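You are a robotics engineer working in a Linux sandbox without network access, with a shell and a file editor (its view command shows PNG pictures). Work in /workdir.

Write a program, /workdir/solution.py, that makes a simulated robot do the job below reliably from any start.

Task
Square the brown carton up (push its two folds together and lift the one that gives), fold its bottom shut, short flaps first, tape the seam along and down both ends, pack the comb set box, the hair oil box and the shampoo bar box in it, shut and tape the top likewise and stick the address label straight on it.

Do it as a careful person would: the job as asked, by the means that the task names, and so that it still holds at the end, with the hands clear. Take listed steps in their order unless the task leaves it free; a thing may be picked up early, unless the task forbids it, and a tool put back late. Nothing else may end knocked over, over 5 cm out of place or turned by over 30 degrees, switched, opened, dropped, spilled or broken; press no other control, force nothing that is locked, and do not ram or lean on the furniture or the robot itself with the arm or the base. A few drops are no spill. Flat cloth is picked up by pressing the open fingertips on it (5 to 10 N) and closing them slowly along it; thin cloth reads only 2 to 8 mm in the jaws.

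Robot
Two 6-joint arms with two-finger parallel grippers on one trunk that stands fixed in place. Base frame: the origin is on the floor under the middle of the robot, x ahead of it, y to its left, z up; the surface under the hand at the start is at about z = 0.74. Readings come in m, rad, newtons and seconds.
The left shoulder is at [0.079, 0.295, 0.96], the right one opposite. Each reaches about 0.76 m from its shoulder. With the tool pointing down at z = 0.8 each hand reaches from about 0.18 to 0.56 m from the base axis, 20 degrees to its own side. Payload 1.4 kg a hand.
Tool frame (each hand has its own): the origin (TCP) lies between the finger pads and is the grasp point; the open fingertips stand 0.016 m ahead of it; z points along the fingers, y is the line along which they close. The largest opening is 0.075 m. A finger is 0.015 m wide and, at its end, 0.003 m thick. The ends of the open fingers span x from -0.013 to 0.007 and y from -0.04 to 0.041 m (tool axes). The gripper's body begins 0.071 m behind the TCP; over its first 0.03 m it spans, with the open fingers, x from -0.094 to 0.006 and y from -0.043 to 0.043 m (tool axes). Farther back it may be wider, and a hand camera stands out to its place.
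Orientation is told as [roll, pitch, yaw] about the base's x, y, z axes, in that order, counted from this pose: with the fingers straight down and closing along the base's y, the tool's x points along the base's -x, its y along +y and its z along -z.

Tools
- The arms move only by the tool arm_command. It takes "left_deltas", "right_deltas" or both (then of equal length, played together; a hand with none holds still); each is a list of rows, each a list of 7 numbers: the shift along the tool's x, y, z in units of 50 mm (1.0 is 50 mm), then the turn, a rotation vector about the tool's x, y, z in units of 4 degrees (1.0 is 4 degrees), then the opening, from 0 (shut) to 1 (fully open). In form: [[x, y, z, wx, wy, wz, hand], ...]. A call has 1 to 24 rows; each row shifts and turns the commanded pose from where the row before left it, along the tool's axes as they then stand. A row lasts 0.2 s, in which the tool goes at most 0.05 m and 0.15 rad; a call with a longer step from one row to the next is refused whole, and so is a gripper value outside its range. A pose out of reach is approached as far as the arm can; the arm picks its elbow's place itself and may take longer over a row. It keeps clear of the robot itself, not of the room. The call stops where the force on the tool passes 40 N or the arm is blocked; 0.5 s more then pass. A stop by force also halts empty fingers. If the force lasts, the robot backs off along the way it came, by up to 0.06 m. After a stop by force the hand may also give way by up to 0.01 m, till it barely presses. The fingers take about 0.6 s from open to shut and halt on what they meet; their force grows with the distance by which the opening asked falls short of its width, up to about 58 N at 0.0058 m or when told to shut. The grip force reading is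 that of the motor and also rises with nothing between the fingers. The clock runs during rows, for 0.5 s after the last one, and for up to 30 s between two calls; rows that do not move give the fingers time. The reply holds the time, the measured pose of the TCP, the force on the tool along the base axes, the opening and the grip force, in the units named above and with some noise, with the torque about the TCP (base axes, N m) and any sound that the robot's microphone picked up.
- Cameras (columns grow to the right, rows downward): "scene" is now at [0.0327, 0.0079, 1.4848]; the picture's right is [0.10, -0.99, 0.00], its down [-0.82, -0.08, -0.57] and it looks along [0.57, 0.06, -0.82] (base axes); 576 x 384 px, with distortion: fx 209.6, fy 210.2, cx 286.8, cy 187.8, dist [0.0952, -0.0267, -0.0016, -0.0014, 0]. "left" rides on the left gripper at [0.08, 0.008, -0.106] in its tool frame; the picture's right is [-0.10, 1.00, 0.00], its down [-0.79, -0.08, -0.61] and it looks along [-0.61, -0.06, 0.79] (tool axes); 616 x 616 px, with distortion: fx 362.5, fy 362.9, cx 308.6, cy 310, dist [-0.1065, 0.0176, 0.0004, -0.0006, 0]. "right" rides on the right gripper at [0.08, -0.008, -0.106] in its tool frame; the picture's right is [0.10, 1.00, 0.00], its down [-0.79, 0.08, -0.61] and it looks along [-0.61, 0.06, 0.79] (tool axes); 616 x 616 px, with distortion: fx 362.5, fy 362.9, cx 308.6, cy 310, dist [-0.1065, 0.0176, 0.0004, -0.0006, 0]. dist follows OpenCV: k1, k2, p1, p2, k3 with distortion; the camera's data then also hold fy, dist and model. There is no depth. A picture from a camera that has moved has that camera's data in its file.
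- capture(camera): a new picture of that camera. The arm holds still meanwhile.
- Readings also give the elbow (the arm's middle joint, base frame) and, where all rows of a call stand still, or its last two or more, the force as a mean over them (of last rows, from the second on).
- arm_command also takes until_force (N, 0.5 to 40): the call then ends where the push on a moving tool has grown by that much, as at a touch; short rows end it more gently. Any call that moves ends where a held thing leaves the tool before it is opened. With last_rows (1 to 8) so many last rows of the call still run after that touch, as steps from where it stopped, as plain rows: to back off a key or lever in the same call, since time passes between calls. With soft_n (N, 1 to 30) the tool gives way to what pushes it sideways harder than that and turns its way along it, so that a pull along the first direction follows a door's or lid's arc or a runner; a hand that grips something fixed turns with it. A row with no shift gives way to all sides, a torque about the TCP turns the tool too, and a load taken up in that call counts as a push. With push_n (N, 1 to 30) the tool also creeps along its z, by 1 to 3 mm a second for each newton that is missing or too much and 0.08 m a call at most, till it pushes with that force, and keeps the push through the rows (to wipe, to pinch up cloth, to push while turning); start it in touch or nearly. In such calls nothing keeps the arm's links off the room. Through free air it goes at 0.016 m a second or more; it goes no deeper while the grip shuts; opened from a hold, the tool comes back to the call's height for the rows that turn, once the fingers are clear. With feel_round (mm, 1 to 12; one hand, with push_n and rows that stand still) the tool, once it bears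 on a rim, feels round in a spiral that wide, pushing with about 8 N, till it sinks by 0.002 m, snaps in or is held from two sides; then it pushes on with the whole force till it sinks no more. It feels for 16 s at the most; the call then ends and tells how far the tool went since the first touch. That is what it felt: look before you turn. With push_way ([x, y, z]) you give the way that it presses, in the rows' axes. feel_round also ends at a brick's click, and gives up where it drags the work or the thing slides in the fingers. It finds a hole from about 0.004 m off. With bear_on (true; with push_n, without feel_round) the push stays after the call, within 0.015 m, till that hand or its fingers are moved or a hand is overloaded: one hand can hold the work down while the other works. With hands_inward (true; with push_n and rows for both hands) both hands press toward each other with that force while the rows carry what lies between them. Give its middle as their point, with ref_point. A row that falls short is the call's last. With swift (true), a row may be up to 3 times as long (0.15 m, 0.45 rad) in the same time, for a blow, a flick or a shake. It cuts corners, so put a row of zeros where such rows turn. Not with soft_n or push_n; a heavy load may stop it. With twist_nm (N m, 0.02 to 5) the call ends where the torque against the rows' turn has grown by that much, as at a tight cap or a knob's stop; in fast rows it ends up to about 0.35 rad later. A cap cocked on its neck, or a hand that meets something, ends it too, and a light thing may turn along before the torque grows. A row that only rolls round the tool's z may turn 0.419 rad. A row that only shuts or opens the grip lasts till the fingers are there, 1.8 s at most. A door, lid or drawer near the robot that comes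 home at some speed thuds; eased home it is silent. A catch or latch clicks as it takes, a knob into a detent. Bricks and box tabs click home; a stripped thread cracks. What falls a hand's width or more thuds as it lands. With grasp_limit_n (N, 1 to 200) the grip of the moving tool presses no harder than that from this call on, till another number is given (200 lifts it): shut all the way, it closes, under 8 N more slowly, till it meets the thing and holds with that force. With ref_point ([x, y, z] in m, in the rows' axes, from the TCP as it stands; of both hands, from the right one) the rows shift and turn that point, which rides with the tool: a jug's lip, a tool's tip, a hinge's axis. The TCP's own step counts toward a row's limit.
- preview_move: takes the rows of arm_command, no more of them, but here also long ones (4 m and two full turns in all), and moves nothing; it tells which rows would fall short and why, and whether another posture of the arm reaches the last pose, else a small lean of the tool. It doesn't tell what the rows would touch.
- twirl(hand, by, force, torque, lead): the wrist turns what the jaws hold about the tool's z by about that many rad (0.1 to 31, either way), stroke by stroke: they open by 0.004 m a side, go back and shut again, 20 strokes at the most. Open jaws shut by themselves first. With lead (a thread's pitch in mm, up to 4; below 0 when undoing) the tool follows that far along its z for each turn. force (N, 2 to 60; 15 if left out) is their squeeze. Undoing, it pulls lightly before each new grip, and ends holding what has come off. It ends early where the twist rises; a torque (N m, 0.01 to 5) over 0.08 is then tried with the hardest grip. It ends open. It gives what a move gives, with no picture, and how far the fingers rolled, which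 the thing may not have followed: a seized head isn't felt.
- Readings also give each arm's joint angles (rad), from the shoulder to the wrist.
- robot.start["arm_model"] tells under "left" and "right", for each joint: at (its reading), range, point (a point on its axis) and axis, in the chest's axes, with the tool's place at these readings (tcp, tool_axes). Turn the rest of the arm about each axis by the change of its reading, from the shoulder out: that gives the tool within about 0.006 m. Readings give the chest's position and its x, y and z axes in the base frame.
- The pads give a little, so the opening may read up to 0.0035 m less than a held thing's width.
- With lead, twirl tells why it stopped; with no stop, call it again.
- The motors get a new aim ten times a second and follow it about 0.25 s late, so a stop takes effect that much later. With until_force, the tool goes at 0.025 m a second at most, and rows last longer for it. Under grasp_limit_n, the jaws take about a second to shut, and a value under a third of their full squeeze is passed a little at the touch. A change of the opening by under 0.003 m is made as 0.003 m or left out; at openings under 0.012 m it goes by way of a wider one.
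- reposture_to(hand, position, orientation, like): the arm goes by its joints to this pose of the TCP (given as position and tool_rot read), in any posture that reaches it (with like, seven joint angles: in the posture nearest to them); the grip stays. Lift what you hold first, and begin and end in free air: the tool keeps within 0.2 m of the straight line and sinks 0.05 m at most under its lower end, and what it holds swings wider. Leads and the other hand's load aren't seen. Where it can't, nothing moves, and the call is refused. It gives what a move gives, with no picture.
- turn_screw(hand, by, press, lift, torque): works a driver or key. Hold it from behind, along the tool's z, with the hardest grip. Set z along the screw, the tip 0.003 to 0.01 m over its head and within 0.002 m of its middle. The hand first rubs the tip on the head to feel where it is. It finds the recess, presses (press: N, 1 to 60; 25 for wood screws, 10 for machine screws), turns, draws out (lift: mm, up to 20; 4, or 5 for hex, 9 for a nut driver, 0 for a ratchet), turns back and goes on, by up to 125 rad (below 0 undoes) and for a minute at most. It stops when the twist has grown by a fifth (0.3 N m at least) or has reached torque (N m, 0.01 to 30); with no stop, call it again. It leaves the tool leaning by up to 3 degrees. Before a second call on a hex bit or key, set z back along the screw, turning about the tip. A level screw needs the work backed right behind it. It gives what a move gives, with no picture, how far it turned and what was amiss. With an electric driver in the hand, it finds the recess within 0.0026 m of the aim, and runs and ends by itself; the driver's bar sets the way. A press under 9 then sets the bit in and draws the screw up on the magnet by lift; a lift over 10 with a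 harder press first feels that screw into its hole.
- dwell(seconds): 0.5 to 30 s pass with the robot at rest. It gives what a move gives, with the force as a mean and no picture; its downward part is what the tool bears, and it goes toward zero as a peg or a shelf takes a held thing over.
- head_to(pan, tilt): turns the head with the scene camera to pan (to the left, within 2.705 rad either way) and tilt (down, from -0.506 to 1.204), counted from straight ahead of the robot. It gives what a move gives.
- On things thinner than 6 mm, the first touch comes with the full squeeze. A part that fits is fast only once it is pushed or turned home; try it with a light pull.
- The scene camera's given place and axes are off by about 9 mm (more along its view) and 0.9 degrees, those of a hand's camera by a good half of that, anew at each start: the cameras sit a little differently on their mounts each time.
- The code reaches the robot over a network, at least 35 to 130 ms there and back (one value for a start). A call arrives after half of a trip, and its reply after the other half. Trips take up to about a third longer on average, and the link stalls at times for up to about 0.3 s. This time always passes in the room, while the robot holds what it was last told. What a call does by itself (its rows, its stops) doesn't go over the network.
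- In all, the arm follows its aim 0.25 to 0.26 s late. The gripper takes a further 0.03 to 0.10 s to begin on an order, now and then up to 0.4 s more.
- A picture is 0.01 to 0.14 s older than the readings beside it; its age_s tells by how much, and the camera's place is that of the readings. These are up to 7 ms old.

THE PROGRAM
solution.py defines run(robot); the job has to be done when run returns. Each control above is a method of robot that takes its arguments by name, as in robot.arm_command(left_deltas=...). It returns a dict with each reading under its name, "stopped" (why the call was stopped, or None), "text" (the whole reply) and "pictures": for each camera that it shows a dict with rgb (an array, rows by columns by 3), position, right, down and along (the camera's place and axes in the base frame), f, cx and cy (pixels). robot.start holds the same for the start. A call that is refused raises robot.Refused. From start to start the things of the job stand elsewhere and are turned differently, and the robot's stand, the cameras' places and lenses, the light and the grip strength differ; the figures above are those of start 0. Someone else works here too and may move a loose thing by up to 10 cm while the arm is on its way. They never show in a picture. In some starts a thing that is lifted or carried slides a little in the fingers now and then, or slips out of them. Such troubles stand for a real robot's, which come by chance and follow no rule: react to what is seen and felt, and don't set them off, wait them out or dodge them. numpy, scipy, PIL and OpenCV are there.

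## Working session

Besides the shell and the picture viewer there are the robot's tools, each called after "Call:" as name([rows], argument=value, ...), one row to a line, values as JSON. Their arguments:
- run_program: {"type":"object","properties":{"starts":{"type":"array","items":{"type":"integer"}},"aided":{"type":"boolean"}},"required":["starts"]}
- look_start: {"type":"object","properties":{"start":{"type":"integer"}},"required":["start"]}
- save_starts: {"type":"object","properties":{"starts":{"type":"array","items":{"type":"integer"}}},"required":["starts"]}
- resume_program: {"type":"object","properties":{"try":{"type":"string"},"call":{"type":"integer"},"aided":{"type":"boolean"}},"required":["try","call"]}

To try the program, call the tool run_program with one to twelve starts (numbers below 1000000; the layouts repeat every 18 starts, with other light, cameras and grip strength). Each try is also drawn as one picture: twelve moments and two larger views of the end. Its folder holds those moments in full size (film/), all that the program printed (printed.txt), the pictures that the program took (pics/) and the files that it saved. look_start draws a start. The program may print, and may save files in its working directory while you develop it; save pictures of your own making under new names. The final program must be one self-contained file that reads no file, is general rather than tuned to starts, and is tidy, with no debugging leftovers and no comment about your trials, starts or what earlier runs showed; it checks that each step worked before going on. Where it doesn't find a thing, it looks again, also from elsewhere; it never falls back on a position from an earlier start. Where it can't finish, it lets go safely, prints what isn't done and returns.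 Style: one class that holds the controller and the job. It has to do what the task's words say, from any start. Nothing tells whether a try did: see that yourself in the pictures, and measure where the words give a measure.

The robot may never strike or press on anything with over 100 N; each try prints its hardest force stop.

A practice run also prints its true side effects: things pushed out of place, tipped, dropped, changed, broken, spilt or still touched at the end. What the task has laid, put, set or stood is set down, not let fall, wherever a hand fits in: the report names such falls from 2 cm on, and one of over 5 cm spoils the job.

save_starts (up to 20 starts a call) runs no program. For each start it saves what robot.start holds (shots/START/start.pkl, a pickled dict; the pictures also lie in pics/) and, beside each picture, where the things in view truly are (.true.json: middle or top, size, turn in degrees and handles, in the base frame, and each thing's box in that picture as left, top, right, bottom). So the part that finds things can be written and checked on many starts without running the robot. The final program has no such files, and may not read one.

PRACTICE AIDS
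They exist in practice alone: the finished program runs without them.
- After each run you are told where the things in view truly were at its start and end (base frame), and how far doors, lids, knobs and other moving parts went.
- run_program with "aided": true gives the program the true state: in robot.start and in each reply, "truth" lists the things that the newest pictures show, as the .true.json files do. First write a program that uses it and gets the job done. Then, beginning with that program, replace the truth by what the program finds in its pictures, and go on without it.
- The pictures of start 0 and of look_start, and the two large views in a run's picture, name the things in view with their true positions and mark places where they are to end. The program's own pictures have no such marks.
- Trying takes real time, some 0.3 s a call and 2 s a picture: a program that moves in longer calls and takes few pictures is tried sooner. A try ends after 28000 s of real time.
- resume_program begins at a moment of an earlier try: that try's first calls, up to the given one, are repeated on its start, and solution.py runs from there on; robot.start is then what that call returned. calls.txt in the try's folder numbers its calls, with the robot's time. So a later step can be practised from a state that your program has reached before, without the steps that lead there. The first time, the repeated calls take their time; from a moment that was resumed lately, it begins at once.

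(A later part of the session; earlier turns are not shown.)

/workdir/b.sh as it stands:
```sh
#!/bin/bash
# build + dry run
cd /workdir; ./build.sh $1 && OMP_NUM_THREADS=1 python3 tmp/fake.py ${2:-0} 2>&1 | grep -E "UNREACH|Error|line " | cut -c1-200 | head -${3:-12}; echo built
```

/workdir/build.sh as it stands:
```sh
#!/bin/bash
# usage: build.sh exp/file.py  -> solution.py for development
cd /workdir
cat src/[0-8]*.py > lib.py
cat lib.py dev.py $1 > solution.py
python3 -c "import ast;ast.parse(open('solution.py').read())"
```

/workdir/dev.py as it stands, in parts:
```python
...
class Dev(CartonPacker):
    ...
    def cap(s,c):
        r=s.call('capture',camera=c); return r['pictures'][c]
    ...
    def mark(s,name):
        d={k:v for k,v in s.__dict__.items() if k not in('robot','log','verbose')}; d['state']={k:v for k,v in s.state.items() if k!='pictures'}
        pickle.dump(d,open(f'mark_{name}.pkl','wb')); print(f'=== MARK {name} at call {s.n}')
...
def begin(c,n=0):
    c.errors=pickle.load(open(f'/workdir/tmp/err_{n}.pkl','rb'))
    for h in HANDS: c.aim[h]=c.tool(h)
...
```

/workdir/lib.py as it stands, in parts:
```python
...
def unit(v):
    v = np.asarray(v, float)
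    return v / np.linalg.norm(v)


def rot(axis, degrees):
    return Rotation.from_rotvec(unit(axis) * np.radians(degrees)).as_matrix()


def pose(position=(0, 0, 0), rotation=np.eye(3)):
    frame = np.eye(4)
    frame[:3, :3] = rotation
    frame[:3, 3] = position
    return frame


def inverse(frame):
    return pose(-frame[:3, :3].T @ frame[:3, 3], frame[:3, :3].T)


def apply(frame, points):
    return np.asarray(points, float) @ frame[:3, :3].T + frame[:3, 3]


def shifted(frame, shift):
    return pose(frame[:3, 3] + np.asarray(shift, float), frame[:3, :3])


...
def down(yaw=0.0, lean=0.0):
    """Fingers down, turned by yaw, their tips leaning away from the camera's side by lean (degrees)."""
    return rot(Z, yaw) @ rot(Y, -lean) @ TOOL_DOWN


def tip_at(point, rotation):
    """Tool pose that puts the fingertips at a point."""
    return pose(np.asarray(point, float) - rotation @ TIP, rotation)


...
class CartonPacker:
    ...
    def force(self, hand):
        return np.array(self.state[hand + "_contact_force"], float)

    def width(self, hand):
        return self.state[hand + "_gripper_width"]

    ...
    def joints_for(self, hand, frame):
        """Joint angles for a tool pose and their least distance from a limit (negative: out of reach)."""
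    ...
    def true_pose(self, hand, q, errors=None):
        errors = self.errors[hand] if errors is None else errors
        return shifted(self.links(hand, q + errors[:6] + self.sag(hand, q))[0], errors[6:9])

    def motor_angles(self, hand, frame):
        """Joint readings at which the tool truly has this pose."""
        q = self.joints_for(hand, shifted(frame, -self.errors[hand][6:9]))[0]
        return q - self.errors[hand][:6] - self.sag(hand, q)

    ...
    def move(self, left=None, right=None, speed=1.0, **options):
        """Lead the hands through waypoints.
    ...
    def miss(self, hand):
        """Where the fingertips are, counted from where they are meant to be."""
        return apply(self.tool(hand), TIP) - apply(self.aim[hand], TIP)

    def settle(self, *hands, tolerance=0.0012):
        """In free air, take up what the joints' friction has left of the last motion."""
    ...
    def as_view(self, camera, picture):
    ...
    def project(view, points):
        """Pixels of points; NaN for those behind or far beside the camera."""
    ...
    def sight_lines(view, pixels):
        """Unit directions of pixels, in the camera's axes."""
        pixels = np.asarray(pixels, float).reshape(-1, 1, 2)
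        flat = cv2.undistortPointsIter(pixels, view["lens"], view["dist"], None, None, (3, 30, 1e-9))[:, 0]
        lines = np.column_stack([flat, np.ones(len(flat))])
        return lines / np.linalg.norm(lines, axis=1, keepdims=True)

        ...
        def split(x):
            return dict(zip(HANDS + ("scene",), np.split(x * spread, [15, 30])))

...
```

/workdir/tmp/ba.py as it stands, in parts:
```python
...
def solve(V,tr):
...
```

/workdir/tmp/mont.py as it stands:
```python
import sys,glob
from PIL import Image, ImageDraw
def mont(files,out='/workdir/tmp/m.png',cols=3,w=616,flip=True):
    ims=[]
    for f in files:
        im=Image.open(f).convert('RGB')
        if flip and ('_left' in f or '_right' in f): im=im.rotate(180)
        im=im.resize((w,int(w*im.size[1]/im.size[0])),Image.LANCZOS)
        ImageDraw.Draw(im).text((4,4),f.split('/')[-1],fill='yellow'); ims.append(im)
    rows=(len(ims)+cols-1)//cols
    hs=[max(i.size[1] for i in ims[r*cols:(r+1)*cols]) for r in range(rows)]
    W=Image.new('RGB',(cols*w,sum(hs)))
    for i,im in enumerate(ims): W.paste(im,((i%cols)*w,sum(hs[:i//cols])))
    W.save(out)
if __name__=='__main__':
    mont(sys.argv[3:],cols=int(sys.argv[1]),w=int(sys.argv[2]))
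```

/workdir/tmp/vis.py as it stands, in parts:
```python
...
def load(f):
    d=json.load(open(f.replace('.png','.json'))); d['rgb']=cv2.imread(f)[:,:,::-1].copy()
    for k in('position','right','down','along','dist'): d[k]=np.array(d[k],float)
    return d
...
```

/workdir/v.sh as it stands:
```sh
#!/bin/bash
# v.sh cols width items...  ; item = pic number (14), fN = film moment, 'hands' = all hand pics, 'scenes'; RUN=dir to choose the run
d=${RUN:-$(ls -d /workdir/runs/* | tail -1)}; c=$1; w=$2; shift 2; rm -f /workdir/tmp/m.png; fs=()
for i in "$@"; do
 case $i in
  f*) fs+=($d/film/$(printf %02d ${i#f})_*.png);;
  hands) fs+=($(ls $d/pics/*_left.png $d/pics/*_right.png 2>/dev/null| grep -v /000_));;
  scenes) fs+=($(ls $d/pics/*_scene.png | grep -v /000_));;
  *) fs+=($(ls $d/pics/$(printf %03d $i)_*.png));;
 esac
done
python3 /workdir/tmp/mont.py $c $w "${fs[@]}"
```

Call:
run_program(starts=[0], aided=true)

```text
start 0: the program ran to its end; ended at 25 s after 16 calls; force stops 0; side effects: none; picture: runs/023_start0/film.png
truly, at the start (base frame, m): brown carton middle [0.486, -0.035, 0.742], turned -89.0 degrees; comb set box middle [0.358, 0.193, 0.753], turned -91.0 degrees; brown carton inside top [0.441, -0.036, 0.828], turned -89.0 degrees; hair oil box middle [0.429, 0.188, 0.76], turned -95.0 degrees; shampoo bar box middle [0.516, 0.18, 0.756], turned -90.0 degrees; address label middle [0.606, 0.202, 0.815], turned -81.0 degrees; brown carton left bottom flap middle [0.395, -0.002, 0.749], turned to 0.0 degrees (shut 90.0, open 0.0); brown carton front bottom flap middle [0.392, -0.037, 0.742], turned to 0.0 degrees (shut 90.0, open 0.0); brown carton back bottom flap middle [0.396, -0.207, 0.752], turned to 0.0 degrees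 (shut 90.0, open 0.0); brown carton left wall middle [0.485, 0.0, 0.749], turned to 2.0 degrees (shut 90.0, open 0.0); brown carton back wall middle [0.489, -0.205, 0.752], turned to 178.0 degrees (shut 90.0, open 0.0); label feeder middle [0.632, 0.206, 0.777], turned -81.0 degrees; brown carton left top flap middle [0.575, 0.002, 0.749], turned to 0.0 degrees (shut 90.0, open 0.0); brown carton front top flap middle [0.58, -0.033, 0.742], turned to 0.0 degrees (shut 90.0, open 0.0); brown carton back top flap middle [0.583, -0.203, 0.752], turned to 0.0 degrees (shut 90.0, open 0.0)
truly, at the end (base frame, m): brown carton middle [0.486, -0.035, 0.742], turned -89.0 degrees; comb set box middle [0.358, 0.193, 0.753], turned -91.0 degrees; brown carton inside top [0.441, -0.036, 0.828], turned -89.0 degrees; hair oil box middle [0.429, 0.188, 0.76], turned -95.0 degrees; shampoo bar box middle [0.516, 0.18, 0.756], turned -90.0 degrees; address label middle [0.606, 0.202, 0.815], turned -81.0 degrees; red tape gun middle [0.483, -0.404, 0.769], turned 2.0 degrees; brown carton right bottom flap middle [0.4, -0.242, 0.745], turned to -0.0 degrees (shut 90.0, open 0.0); brown carton right wall middle [0.49, -0.24, 0.745], turned to 2.0 degrees (shut 90.0, open 0.0); brown carton back bottom flap middle [0.396, -0.207, 0.752], turned to 0.0 degrees (shut 90.0, open 0.0); brown carton back wall middle [0.489, -0.205, 0.752], turned to 178.0 degrees (shut 90.0, open 0.0); brown carton right top flap middle [0.58, -0.238, 0.745], turned to -0.0 degrees (shut 90.0, open 0.0); brown carton back top flap middle [0.583, -0.203, 0.752], turned to 0.0 degrees (shut 90.0, open 0.0); yellow t-shirt middle [0.553, -0.685, 0.775], its own corners (two of the hem, then the upper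 outer ends) [[0.473, -0.679, 0.742], [0.552, -0.66, 0.741], [0.57, -0.783, 0.741], [0.493, -0.612, 0.743]], the middle of its top edge [0.646, -0.737, 0.742], 18% lying open; brown carton left bottom flap middle [0.395, -0.002, 0.749], turned to 0.0 degrees (shut 90.0, open 0.0); brown carton left wall middle [0.485, 0.0, 0.749], turned to 2.0 degrees (shut 90.0, open 0.0)
truly, parts that move: brown carton left bottom flap turns from 90 (shut) to 0 (open) degrees: 0 at the start, 0 to 0 on the way, 0 at the end; brown carton front bottom flap turns from 90 (shut) to 0 (open) degrees: 0 at the start, 0 to 0 on the way, 0 at the end; brown carton back bottom flap turns from 90 (shut) to 0 (open) degrees: 0 at the start, 0 to 0 on the way, 0 at the end; brown carton left wall turns from 90 (shut) to 0 (open) degrees: 2 at the start, 2 to 2 on the way, 2 at the end; brown carton back wall turns from 90 (shut) to 0 (open) degrees: 178 at the start, 178 to 178 on the way, 178 at the end; brown carton left top flap turns from 90 (shut) to 0 (open) degrees: 0 at the start, 0 to 0 on the way, 0 at the end; brown carton front top flap turns from 90 (shut) to 0 (open) degrees: 0 at the start, 0 to 0 on the way, 0 at the end; brown carton back top flap turns from 90 (shut) to 0 (open) degrees: 0 at the start, 0 to 0 on the way, 0 at the end
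0 75 [ 0.5693 -0.4096  0.8894] -2.322480554309966 [ 0.57   -0.4098  0.8733]
40 35 [ 0.5001 -0.4597  0.8732] 0.7309773690225354 [ 0.5086 -0.4529  0.8613]
-45 35 [ 0.4937 -0.3431  0.8847] 1.0459827175616314 [ 0.5012 -0.3509  0.8727]
0 30 [ 0.4648 -0.4096  0.871 ] 0.9370984683460506 [ 0.4767 -0.4098  0.8601]
70 45 [ 0.5468 -0.4451  0.8639] 0.06342178937117904 [ 0.5499 -0.4371  0.8503]
1.285889085436336
0.22085277635199407
0.5561353541006999
0.4498876696412215
```

```bash
cd /workdir && ./v.sh 4 500 hands
```

```text
(no output)
```

View /workdir/tmp/m.png

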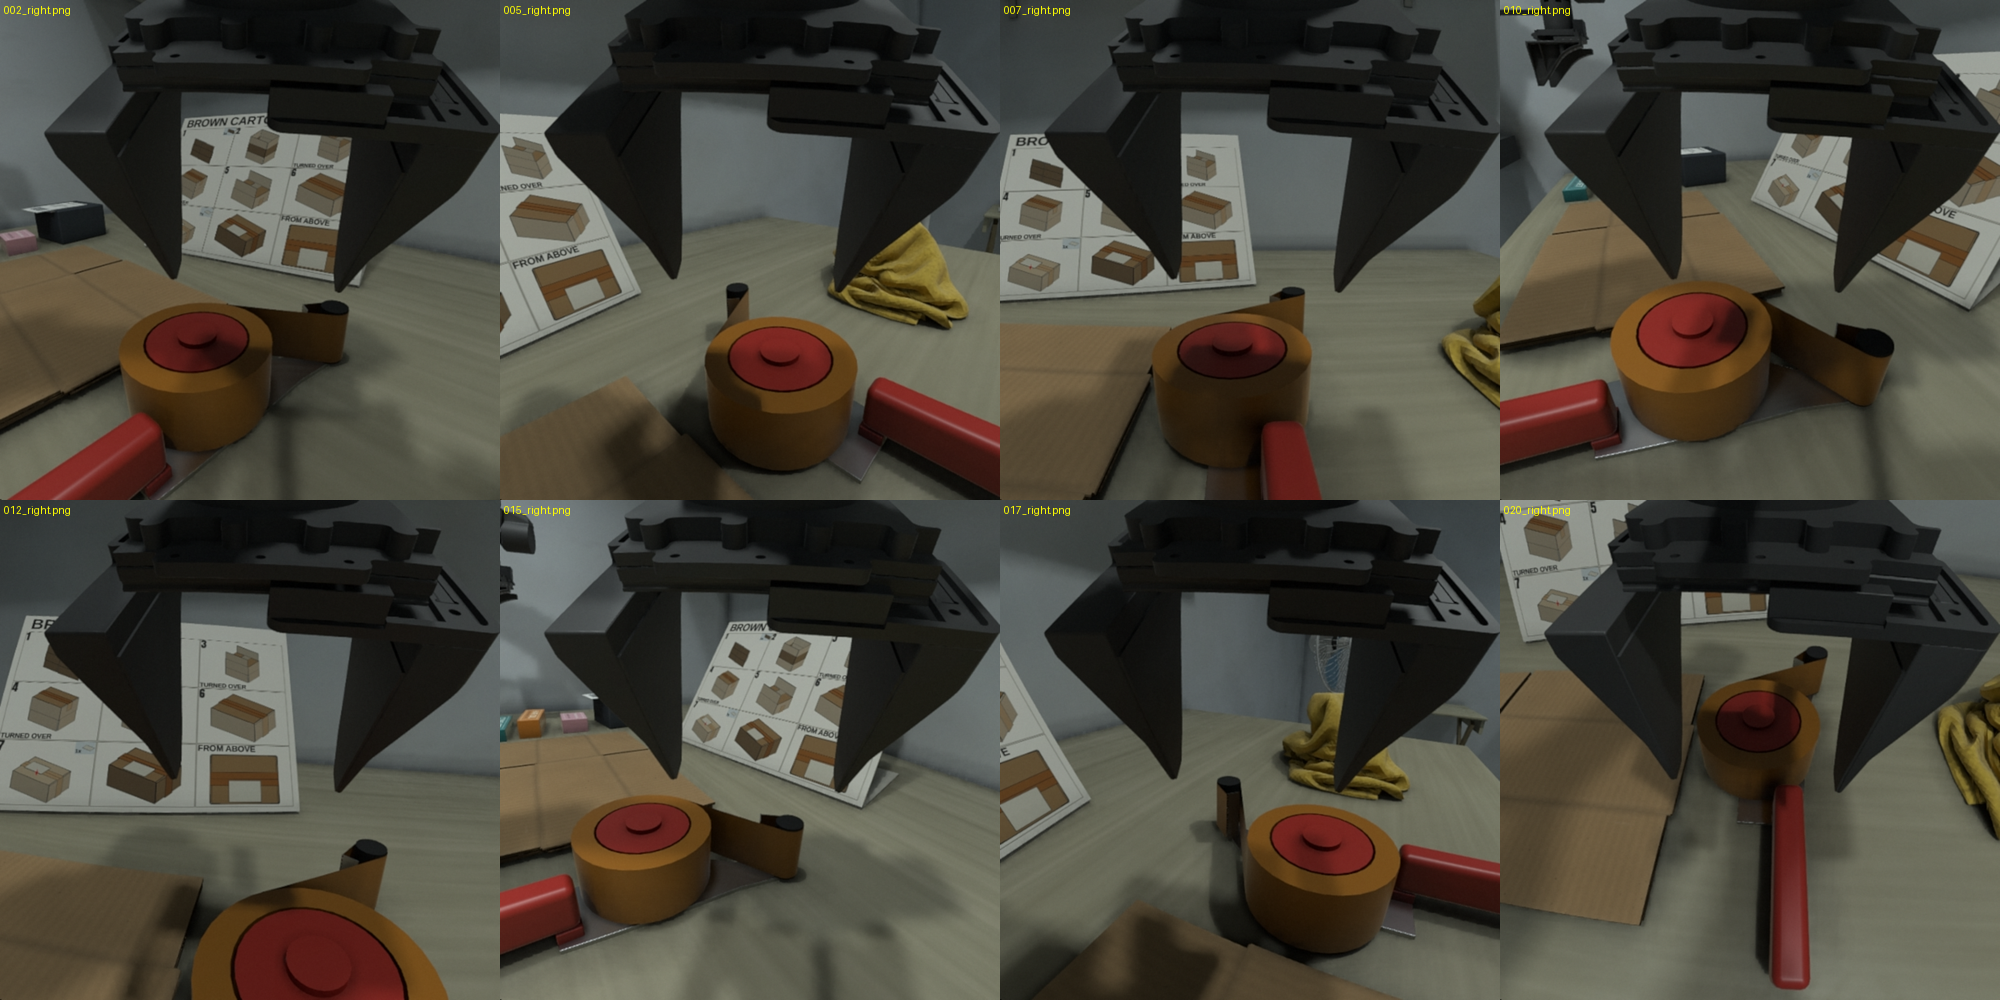

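```bash
cd /workdir && cat >> tmp/vis.py <<'EOF'
def cp(n=0):
    class R_: start=pickle.load(open(f'/workdir/shots/{n}/start.pkl','rb'))
    c=CartonPacker(R_)
    try: c.errors=pickle.load(open(f'/workdir/tmp/err_{n}.pkl','rb'))
    except Exception: pass
    return c
def getview(c,run,i):
    import glob
    f=glob.glob(f'/workdir/runs/{run}/pics/{i:03d}_*.png')[0]
    return c.as_view(f.split('_')[-1][:-4],load(f))
def ortho(v,F,xr,yr,res=.0004,grid=.01,gain=1.6):
    xs=np.arange(xr[1],xr[0],-res);ys=np.arange(yr[1],yr[0],-res)
    P=apply(F,np.stack(np.broadcast_arrays(xs[:,None],ys[None],0*xs[:,None]),-1))
    uv=np.nan_to_num(CartonPacker.project(v,P),nan=-9).astype(np.float32)
    im=np.clip(cv2.remap(v['rgb'],uv[...,0],uv[...,1],cv2.INTER_CUBIC)*gain,0,255).astype(np.uint8)
    for x in np.arange(np.ceil(xr[0]/grid),xr[1]/grid)*grid:
        for y in np.arange(np.ceil(yr[0]/grid),yr[1]/grid)*grid:
            i,j=int(round((xr[1]-x)/res)),int(round((yr[1]-y)/res)); big=abs(x/.05-round(x/.05))<1e-3 and abs(y/.05-round(y/.05))<1e-3
            cv2.circle(im,(j,i),2 if big else 0,(0,255,255),-1)
            if big: cv2.putText(im,f'{x*100:.0f},{y*100:.0f}',(j+3,i-3),0,.4,(0,255,255))
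    return im
def tri(views,pix):
    A=np.zeros((3,3));b=np.zeros(3);L=[]
    for v,p in zip(views,pix):
        d=v['frame'][:3,:3]@CartonPacker.sight_lines(v,p)[0];M=np.eye(3)-np.outer(d,d);A+=M;b+=M@v['frame'][:3,3];L.append((M,v['frame'][:3,3]))
    P=np.linalg.solve(A,b);return P,np.array([np.linalg.norm(M@(P-o)) for M,o in L])*1e3
EOF
cat > tmp/gun.py <<'EOF'
from vis import *
c=cp();r='023_start0'
V={i:getview(c,r,i) for i in(2,5,7,10,12,15,17,20)}
def px(x,y): return (615-((x%500)+.5)*616/500+.5,615-((y%500)+.5)*616/500+.5)
G=pose((.483,-.404,.74),rot(Z,2))
for name,d in {'roller top':{2:(335,307),5:(737,287),7:(1292,291),10:(1878,341),12:(370,847),15:(790,822),17:(1228,781),20:(1817,652)},
  'hub top':{2:(196,333),5:(779,349),7:(1232,340),10:(1692,320),12:(347,962),15:(644,820),17:(1326,834),20:(1759,710)}}.items():
    P,e=tri([V[i] for i in d],[px(*p) for p in d.values()]);print(name,apply(inverse(G),P),e.round(1))
ims=[ortho(V[20],G@pose((0,0,.055)),(-.17,.17),(-.08,.08),.0005),ortho(V[20],G@pose((0,0,.04)),(-.17,.17),(-.08,.08),.0005),ortho(V[10],G@pose((0,0,.052)),(0,.17),(-.08,.08),.00025),ortho(V[12],G@pose((0,0,.052)),(0,.17),(-.08,.08),.00025)]
cv2.imwrite('/workdir/tmp/m.png',np.hstack([i[:680] for i in ims])[:,:,::-1])
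EOF
python3 tmp/gun.py
```

```text
roller top [ 0.1438 -0.0544  0.0527] [0.4 1.5 1.3 3.4 1.1 1.4 1.1 0.8]
hub top [0.0358 0.0046 0.0594] [ 1.2  4.   3.2  2.9 10.1  1.7  3.5  5.3]
```

View /workdir/tmp/m.png

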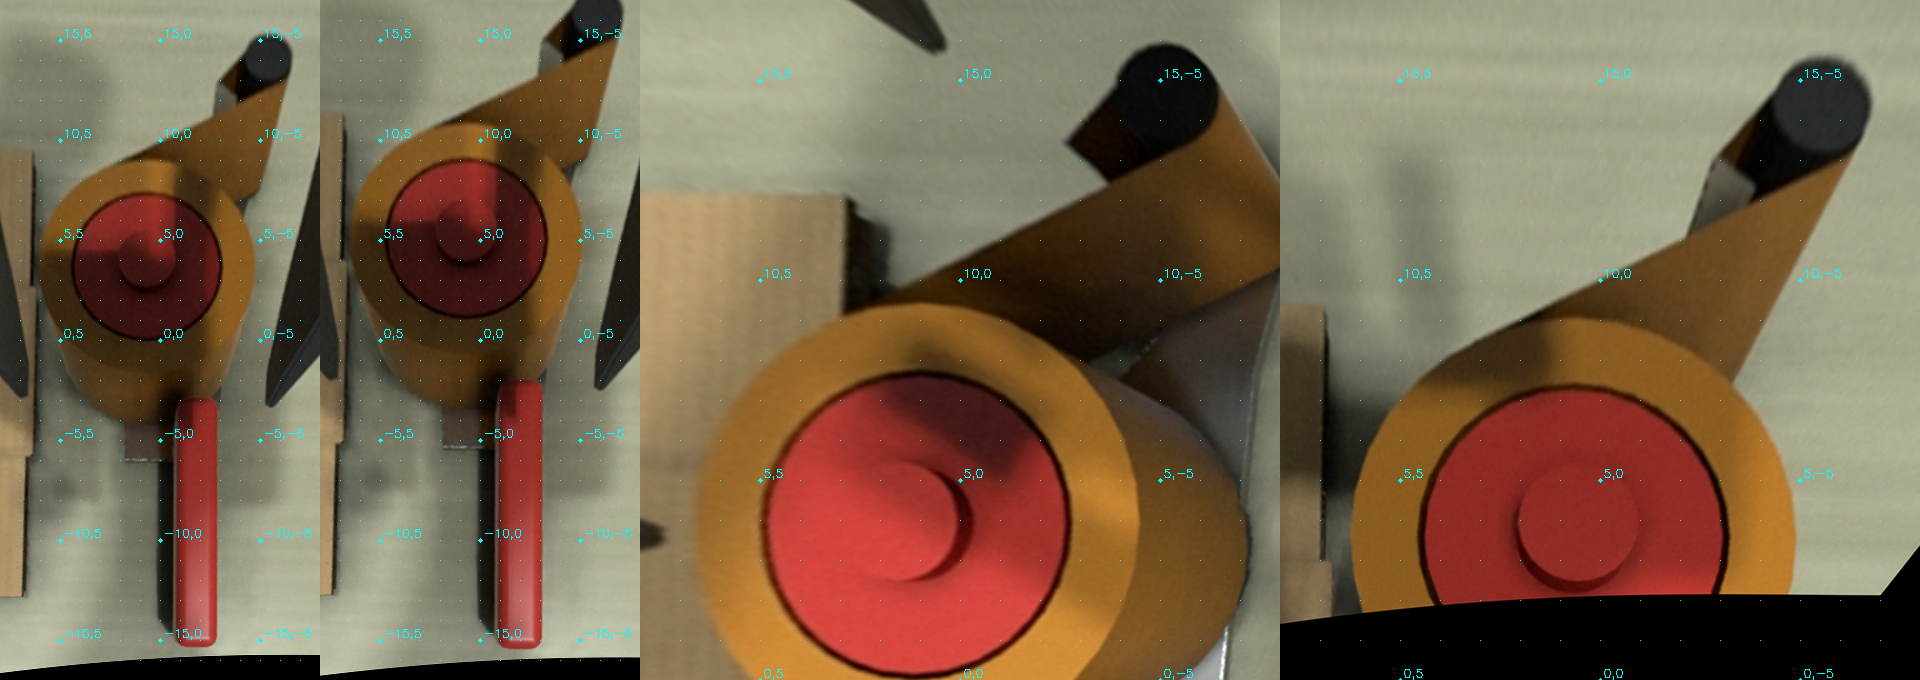

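```bash
cd /workdir
cat >> dev.py <<'EOF'
ROLLER=np.array([.142,-.053,.029])
def gun_pose(point,travel,up,phi):
    """gun frame with the roller's centre at point, on a surface with this outward normal"""
    n=-unit(up); t=unit(travel); z=np.cross(t,n)
    R=np.column_stack([n,-t,z])@rot(Z,-phi)
    return pose(np.asarray(point,float)-R@ROLLER,R)
def route(c,h,goal,n=None):
    a=c.motor_angles(h,c.aim[h]);b=c.motor_angles(h,goal)
    n=n or max(2,int(np.abs(a-b).max()/.1)+1)
    return [c.true_pose(h,a+(b-a)*t) for t in np.arange(1,n)/n]+[goal]
EOF
cat > exp/g1.py <<'EOF'
def experiment(c):
    begin(c); c.verbose=False
    G=pose((.483,-.404,.74),rot(Z,2))
    grip=pose((-.075,-.018,.024),down(0,10))
    c.move(left=pose((.25,.22,1.0),down(0,10)),right=(shifted(G@grip,(0,0,.09)),.05))
    c.move(right=shifted(G@grip,(0,0,.03)));c.settle('right')
    c.move(right=G@grip,speed=.4);c.settle('right');c.cap('right')
    c.move(right=[0.,0.,0.,0.]);print(c.width('right'),c.state['right_grasp_force'],c.force('right'))
    c.move(right=shifted(G@grip,(0,0,.15)),speed=.5);print(c.miss('right'),c.force('right'),c.state['right_torque']);c.cap('right')
    c.mark('held')
    def T(x,z,phi,y=-.12): return gun_pose((x,y,.752+.012+z),-X,Z,phi)@grip
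    for P in(T(.52,.08,-40),T(.52,0,-40),T(.4,0,-40),T(.4,0,50)):print(P[:3,3],c.joints_for('right',P))
    c.move(right=route(c,'right',T(.52,.08,-40)));print(c.miss('right'),c.force('right'),c.state['right_torque']);c.cap('right');c.cap('scene')
    c.move(left=route(c,'left',tip_at((.42,.02,.83),down(-60,42))));c.cap('left')
    c.mark('above')
EOF
./b.sh exp/g1.py;python3 tmp/fake.py 0
```

```text
built
0.0 0.1 [-0.1 -1.1  0.1]
[ 0.0018 -0.0006  0.006 ] [-0.1 -1.1  0.1] [-0.03, -0.03, -0.03]
=== MARK held at call 9
[ 0.4073 -0.115   1.0327] (array([ 0.0378,  0.2831,  2.1287, -0.1114,  0.2009,  1.7163]), np.float64(0.16589733719136493))
[ 0.4073 -0.115   0.9527] (array([ 0.0378,  0.5065,  2.2198, -0.4259,  0.2009,  1.7163]), np.float64(0.16589733719136493))
[ 0.2873 -0.115   0.9527] (array([ 0.0569,  0.2151,  2.7469, -0.7198,  0.2155,  1.776 ]), np.float64(0.1805226796169989))
[ 0.5887 -0.115   0.8767] (array([0.026 , 1.6424, 0.2402, 2.0249, 0.1555, 1.6791]), np.float64(-1.1620872742623258))
[-0.0038  0.0012  0.0022] [-0.1 -1.1  0.1] [-0.03, -0.03, -0.03]
=== MARK above at call 14
```

```bash
cd /workdir; ls; ls exp src tmp runs | head -120
```

```text
b.sh
build.sh
dev.py
exp
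lib.py
p.sh
pics
runs
shots
solution.py
src
start0
tmp
v.sh
exp:
e1.py
e2.py
e3.py
e4.py
e5.py
e6.py
e7.py
e7b.py
e8.py
e9.py
g1.py

runs:
002_start0
003_start0
004_start0
005_start0
006_start0
007_start0
007_start1
007_start2
008_start0
009_start0
010_start0
011_start0
012_start0
013_start0
014_start0
015_start0
016_start0
017_start0
018_start0
019_start0
020_start0
021_start0
022_start0
023_start0

src:
00_head.py
10_motion.py
20_calib.py

tmp:
a.png
ba.py
ba_007_start0.pkl
ba_007_start1.pkl
ba_007_start2.pkl
cal1.py
cal2.py
cal_0.pkl
err_0.pkl
fake.py
fit.py
fit2.py
fit3.py
gun.py
j1.py
kp.py
lay.py
m.png
m0.png
m1.png
mont.py
o1.py
off.py
ov.py
show.py
vis.py
```

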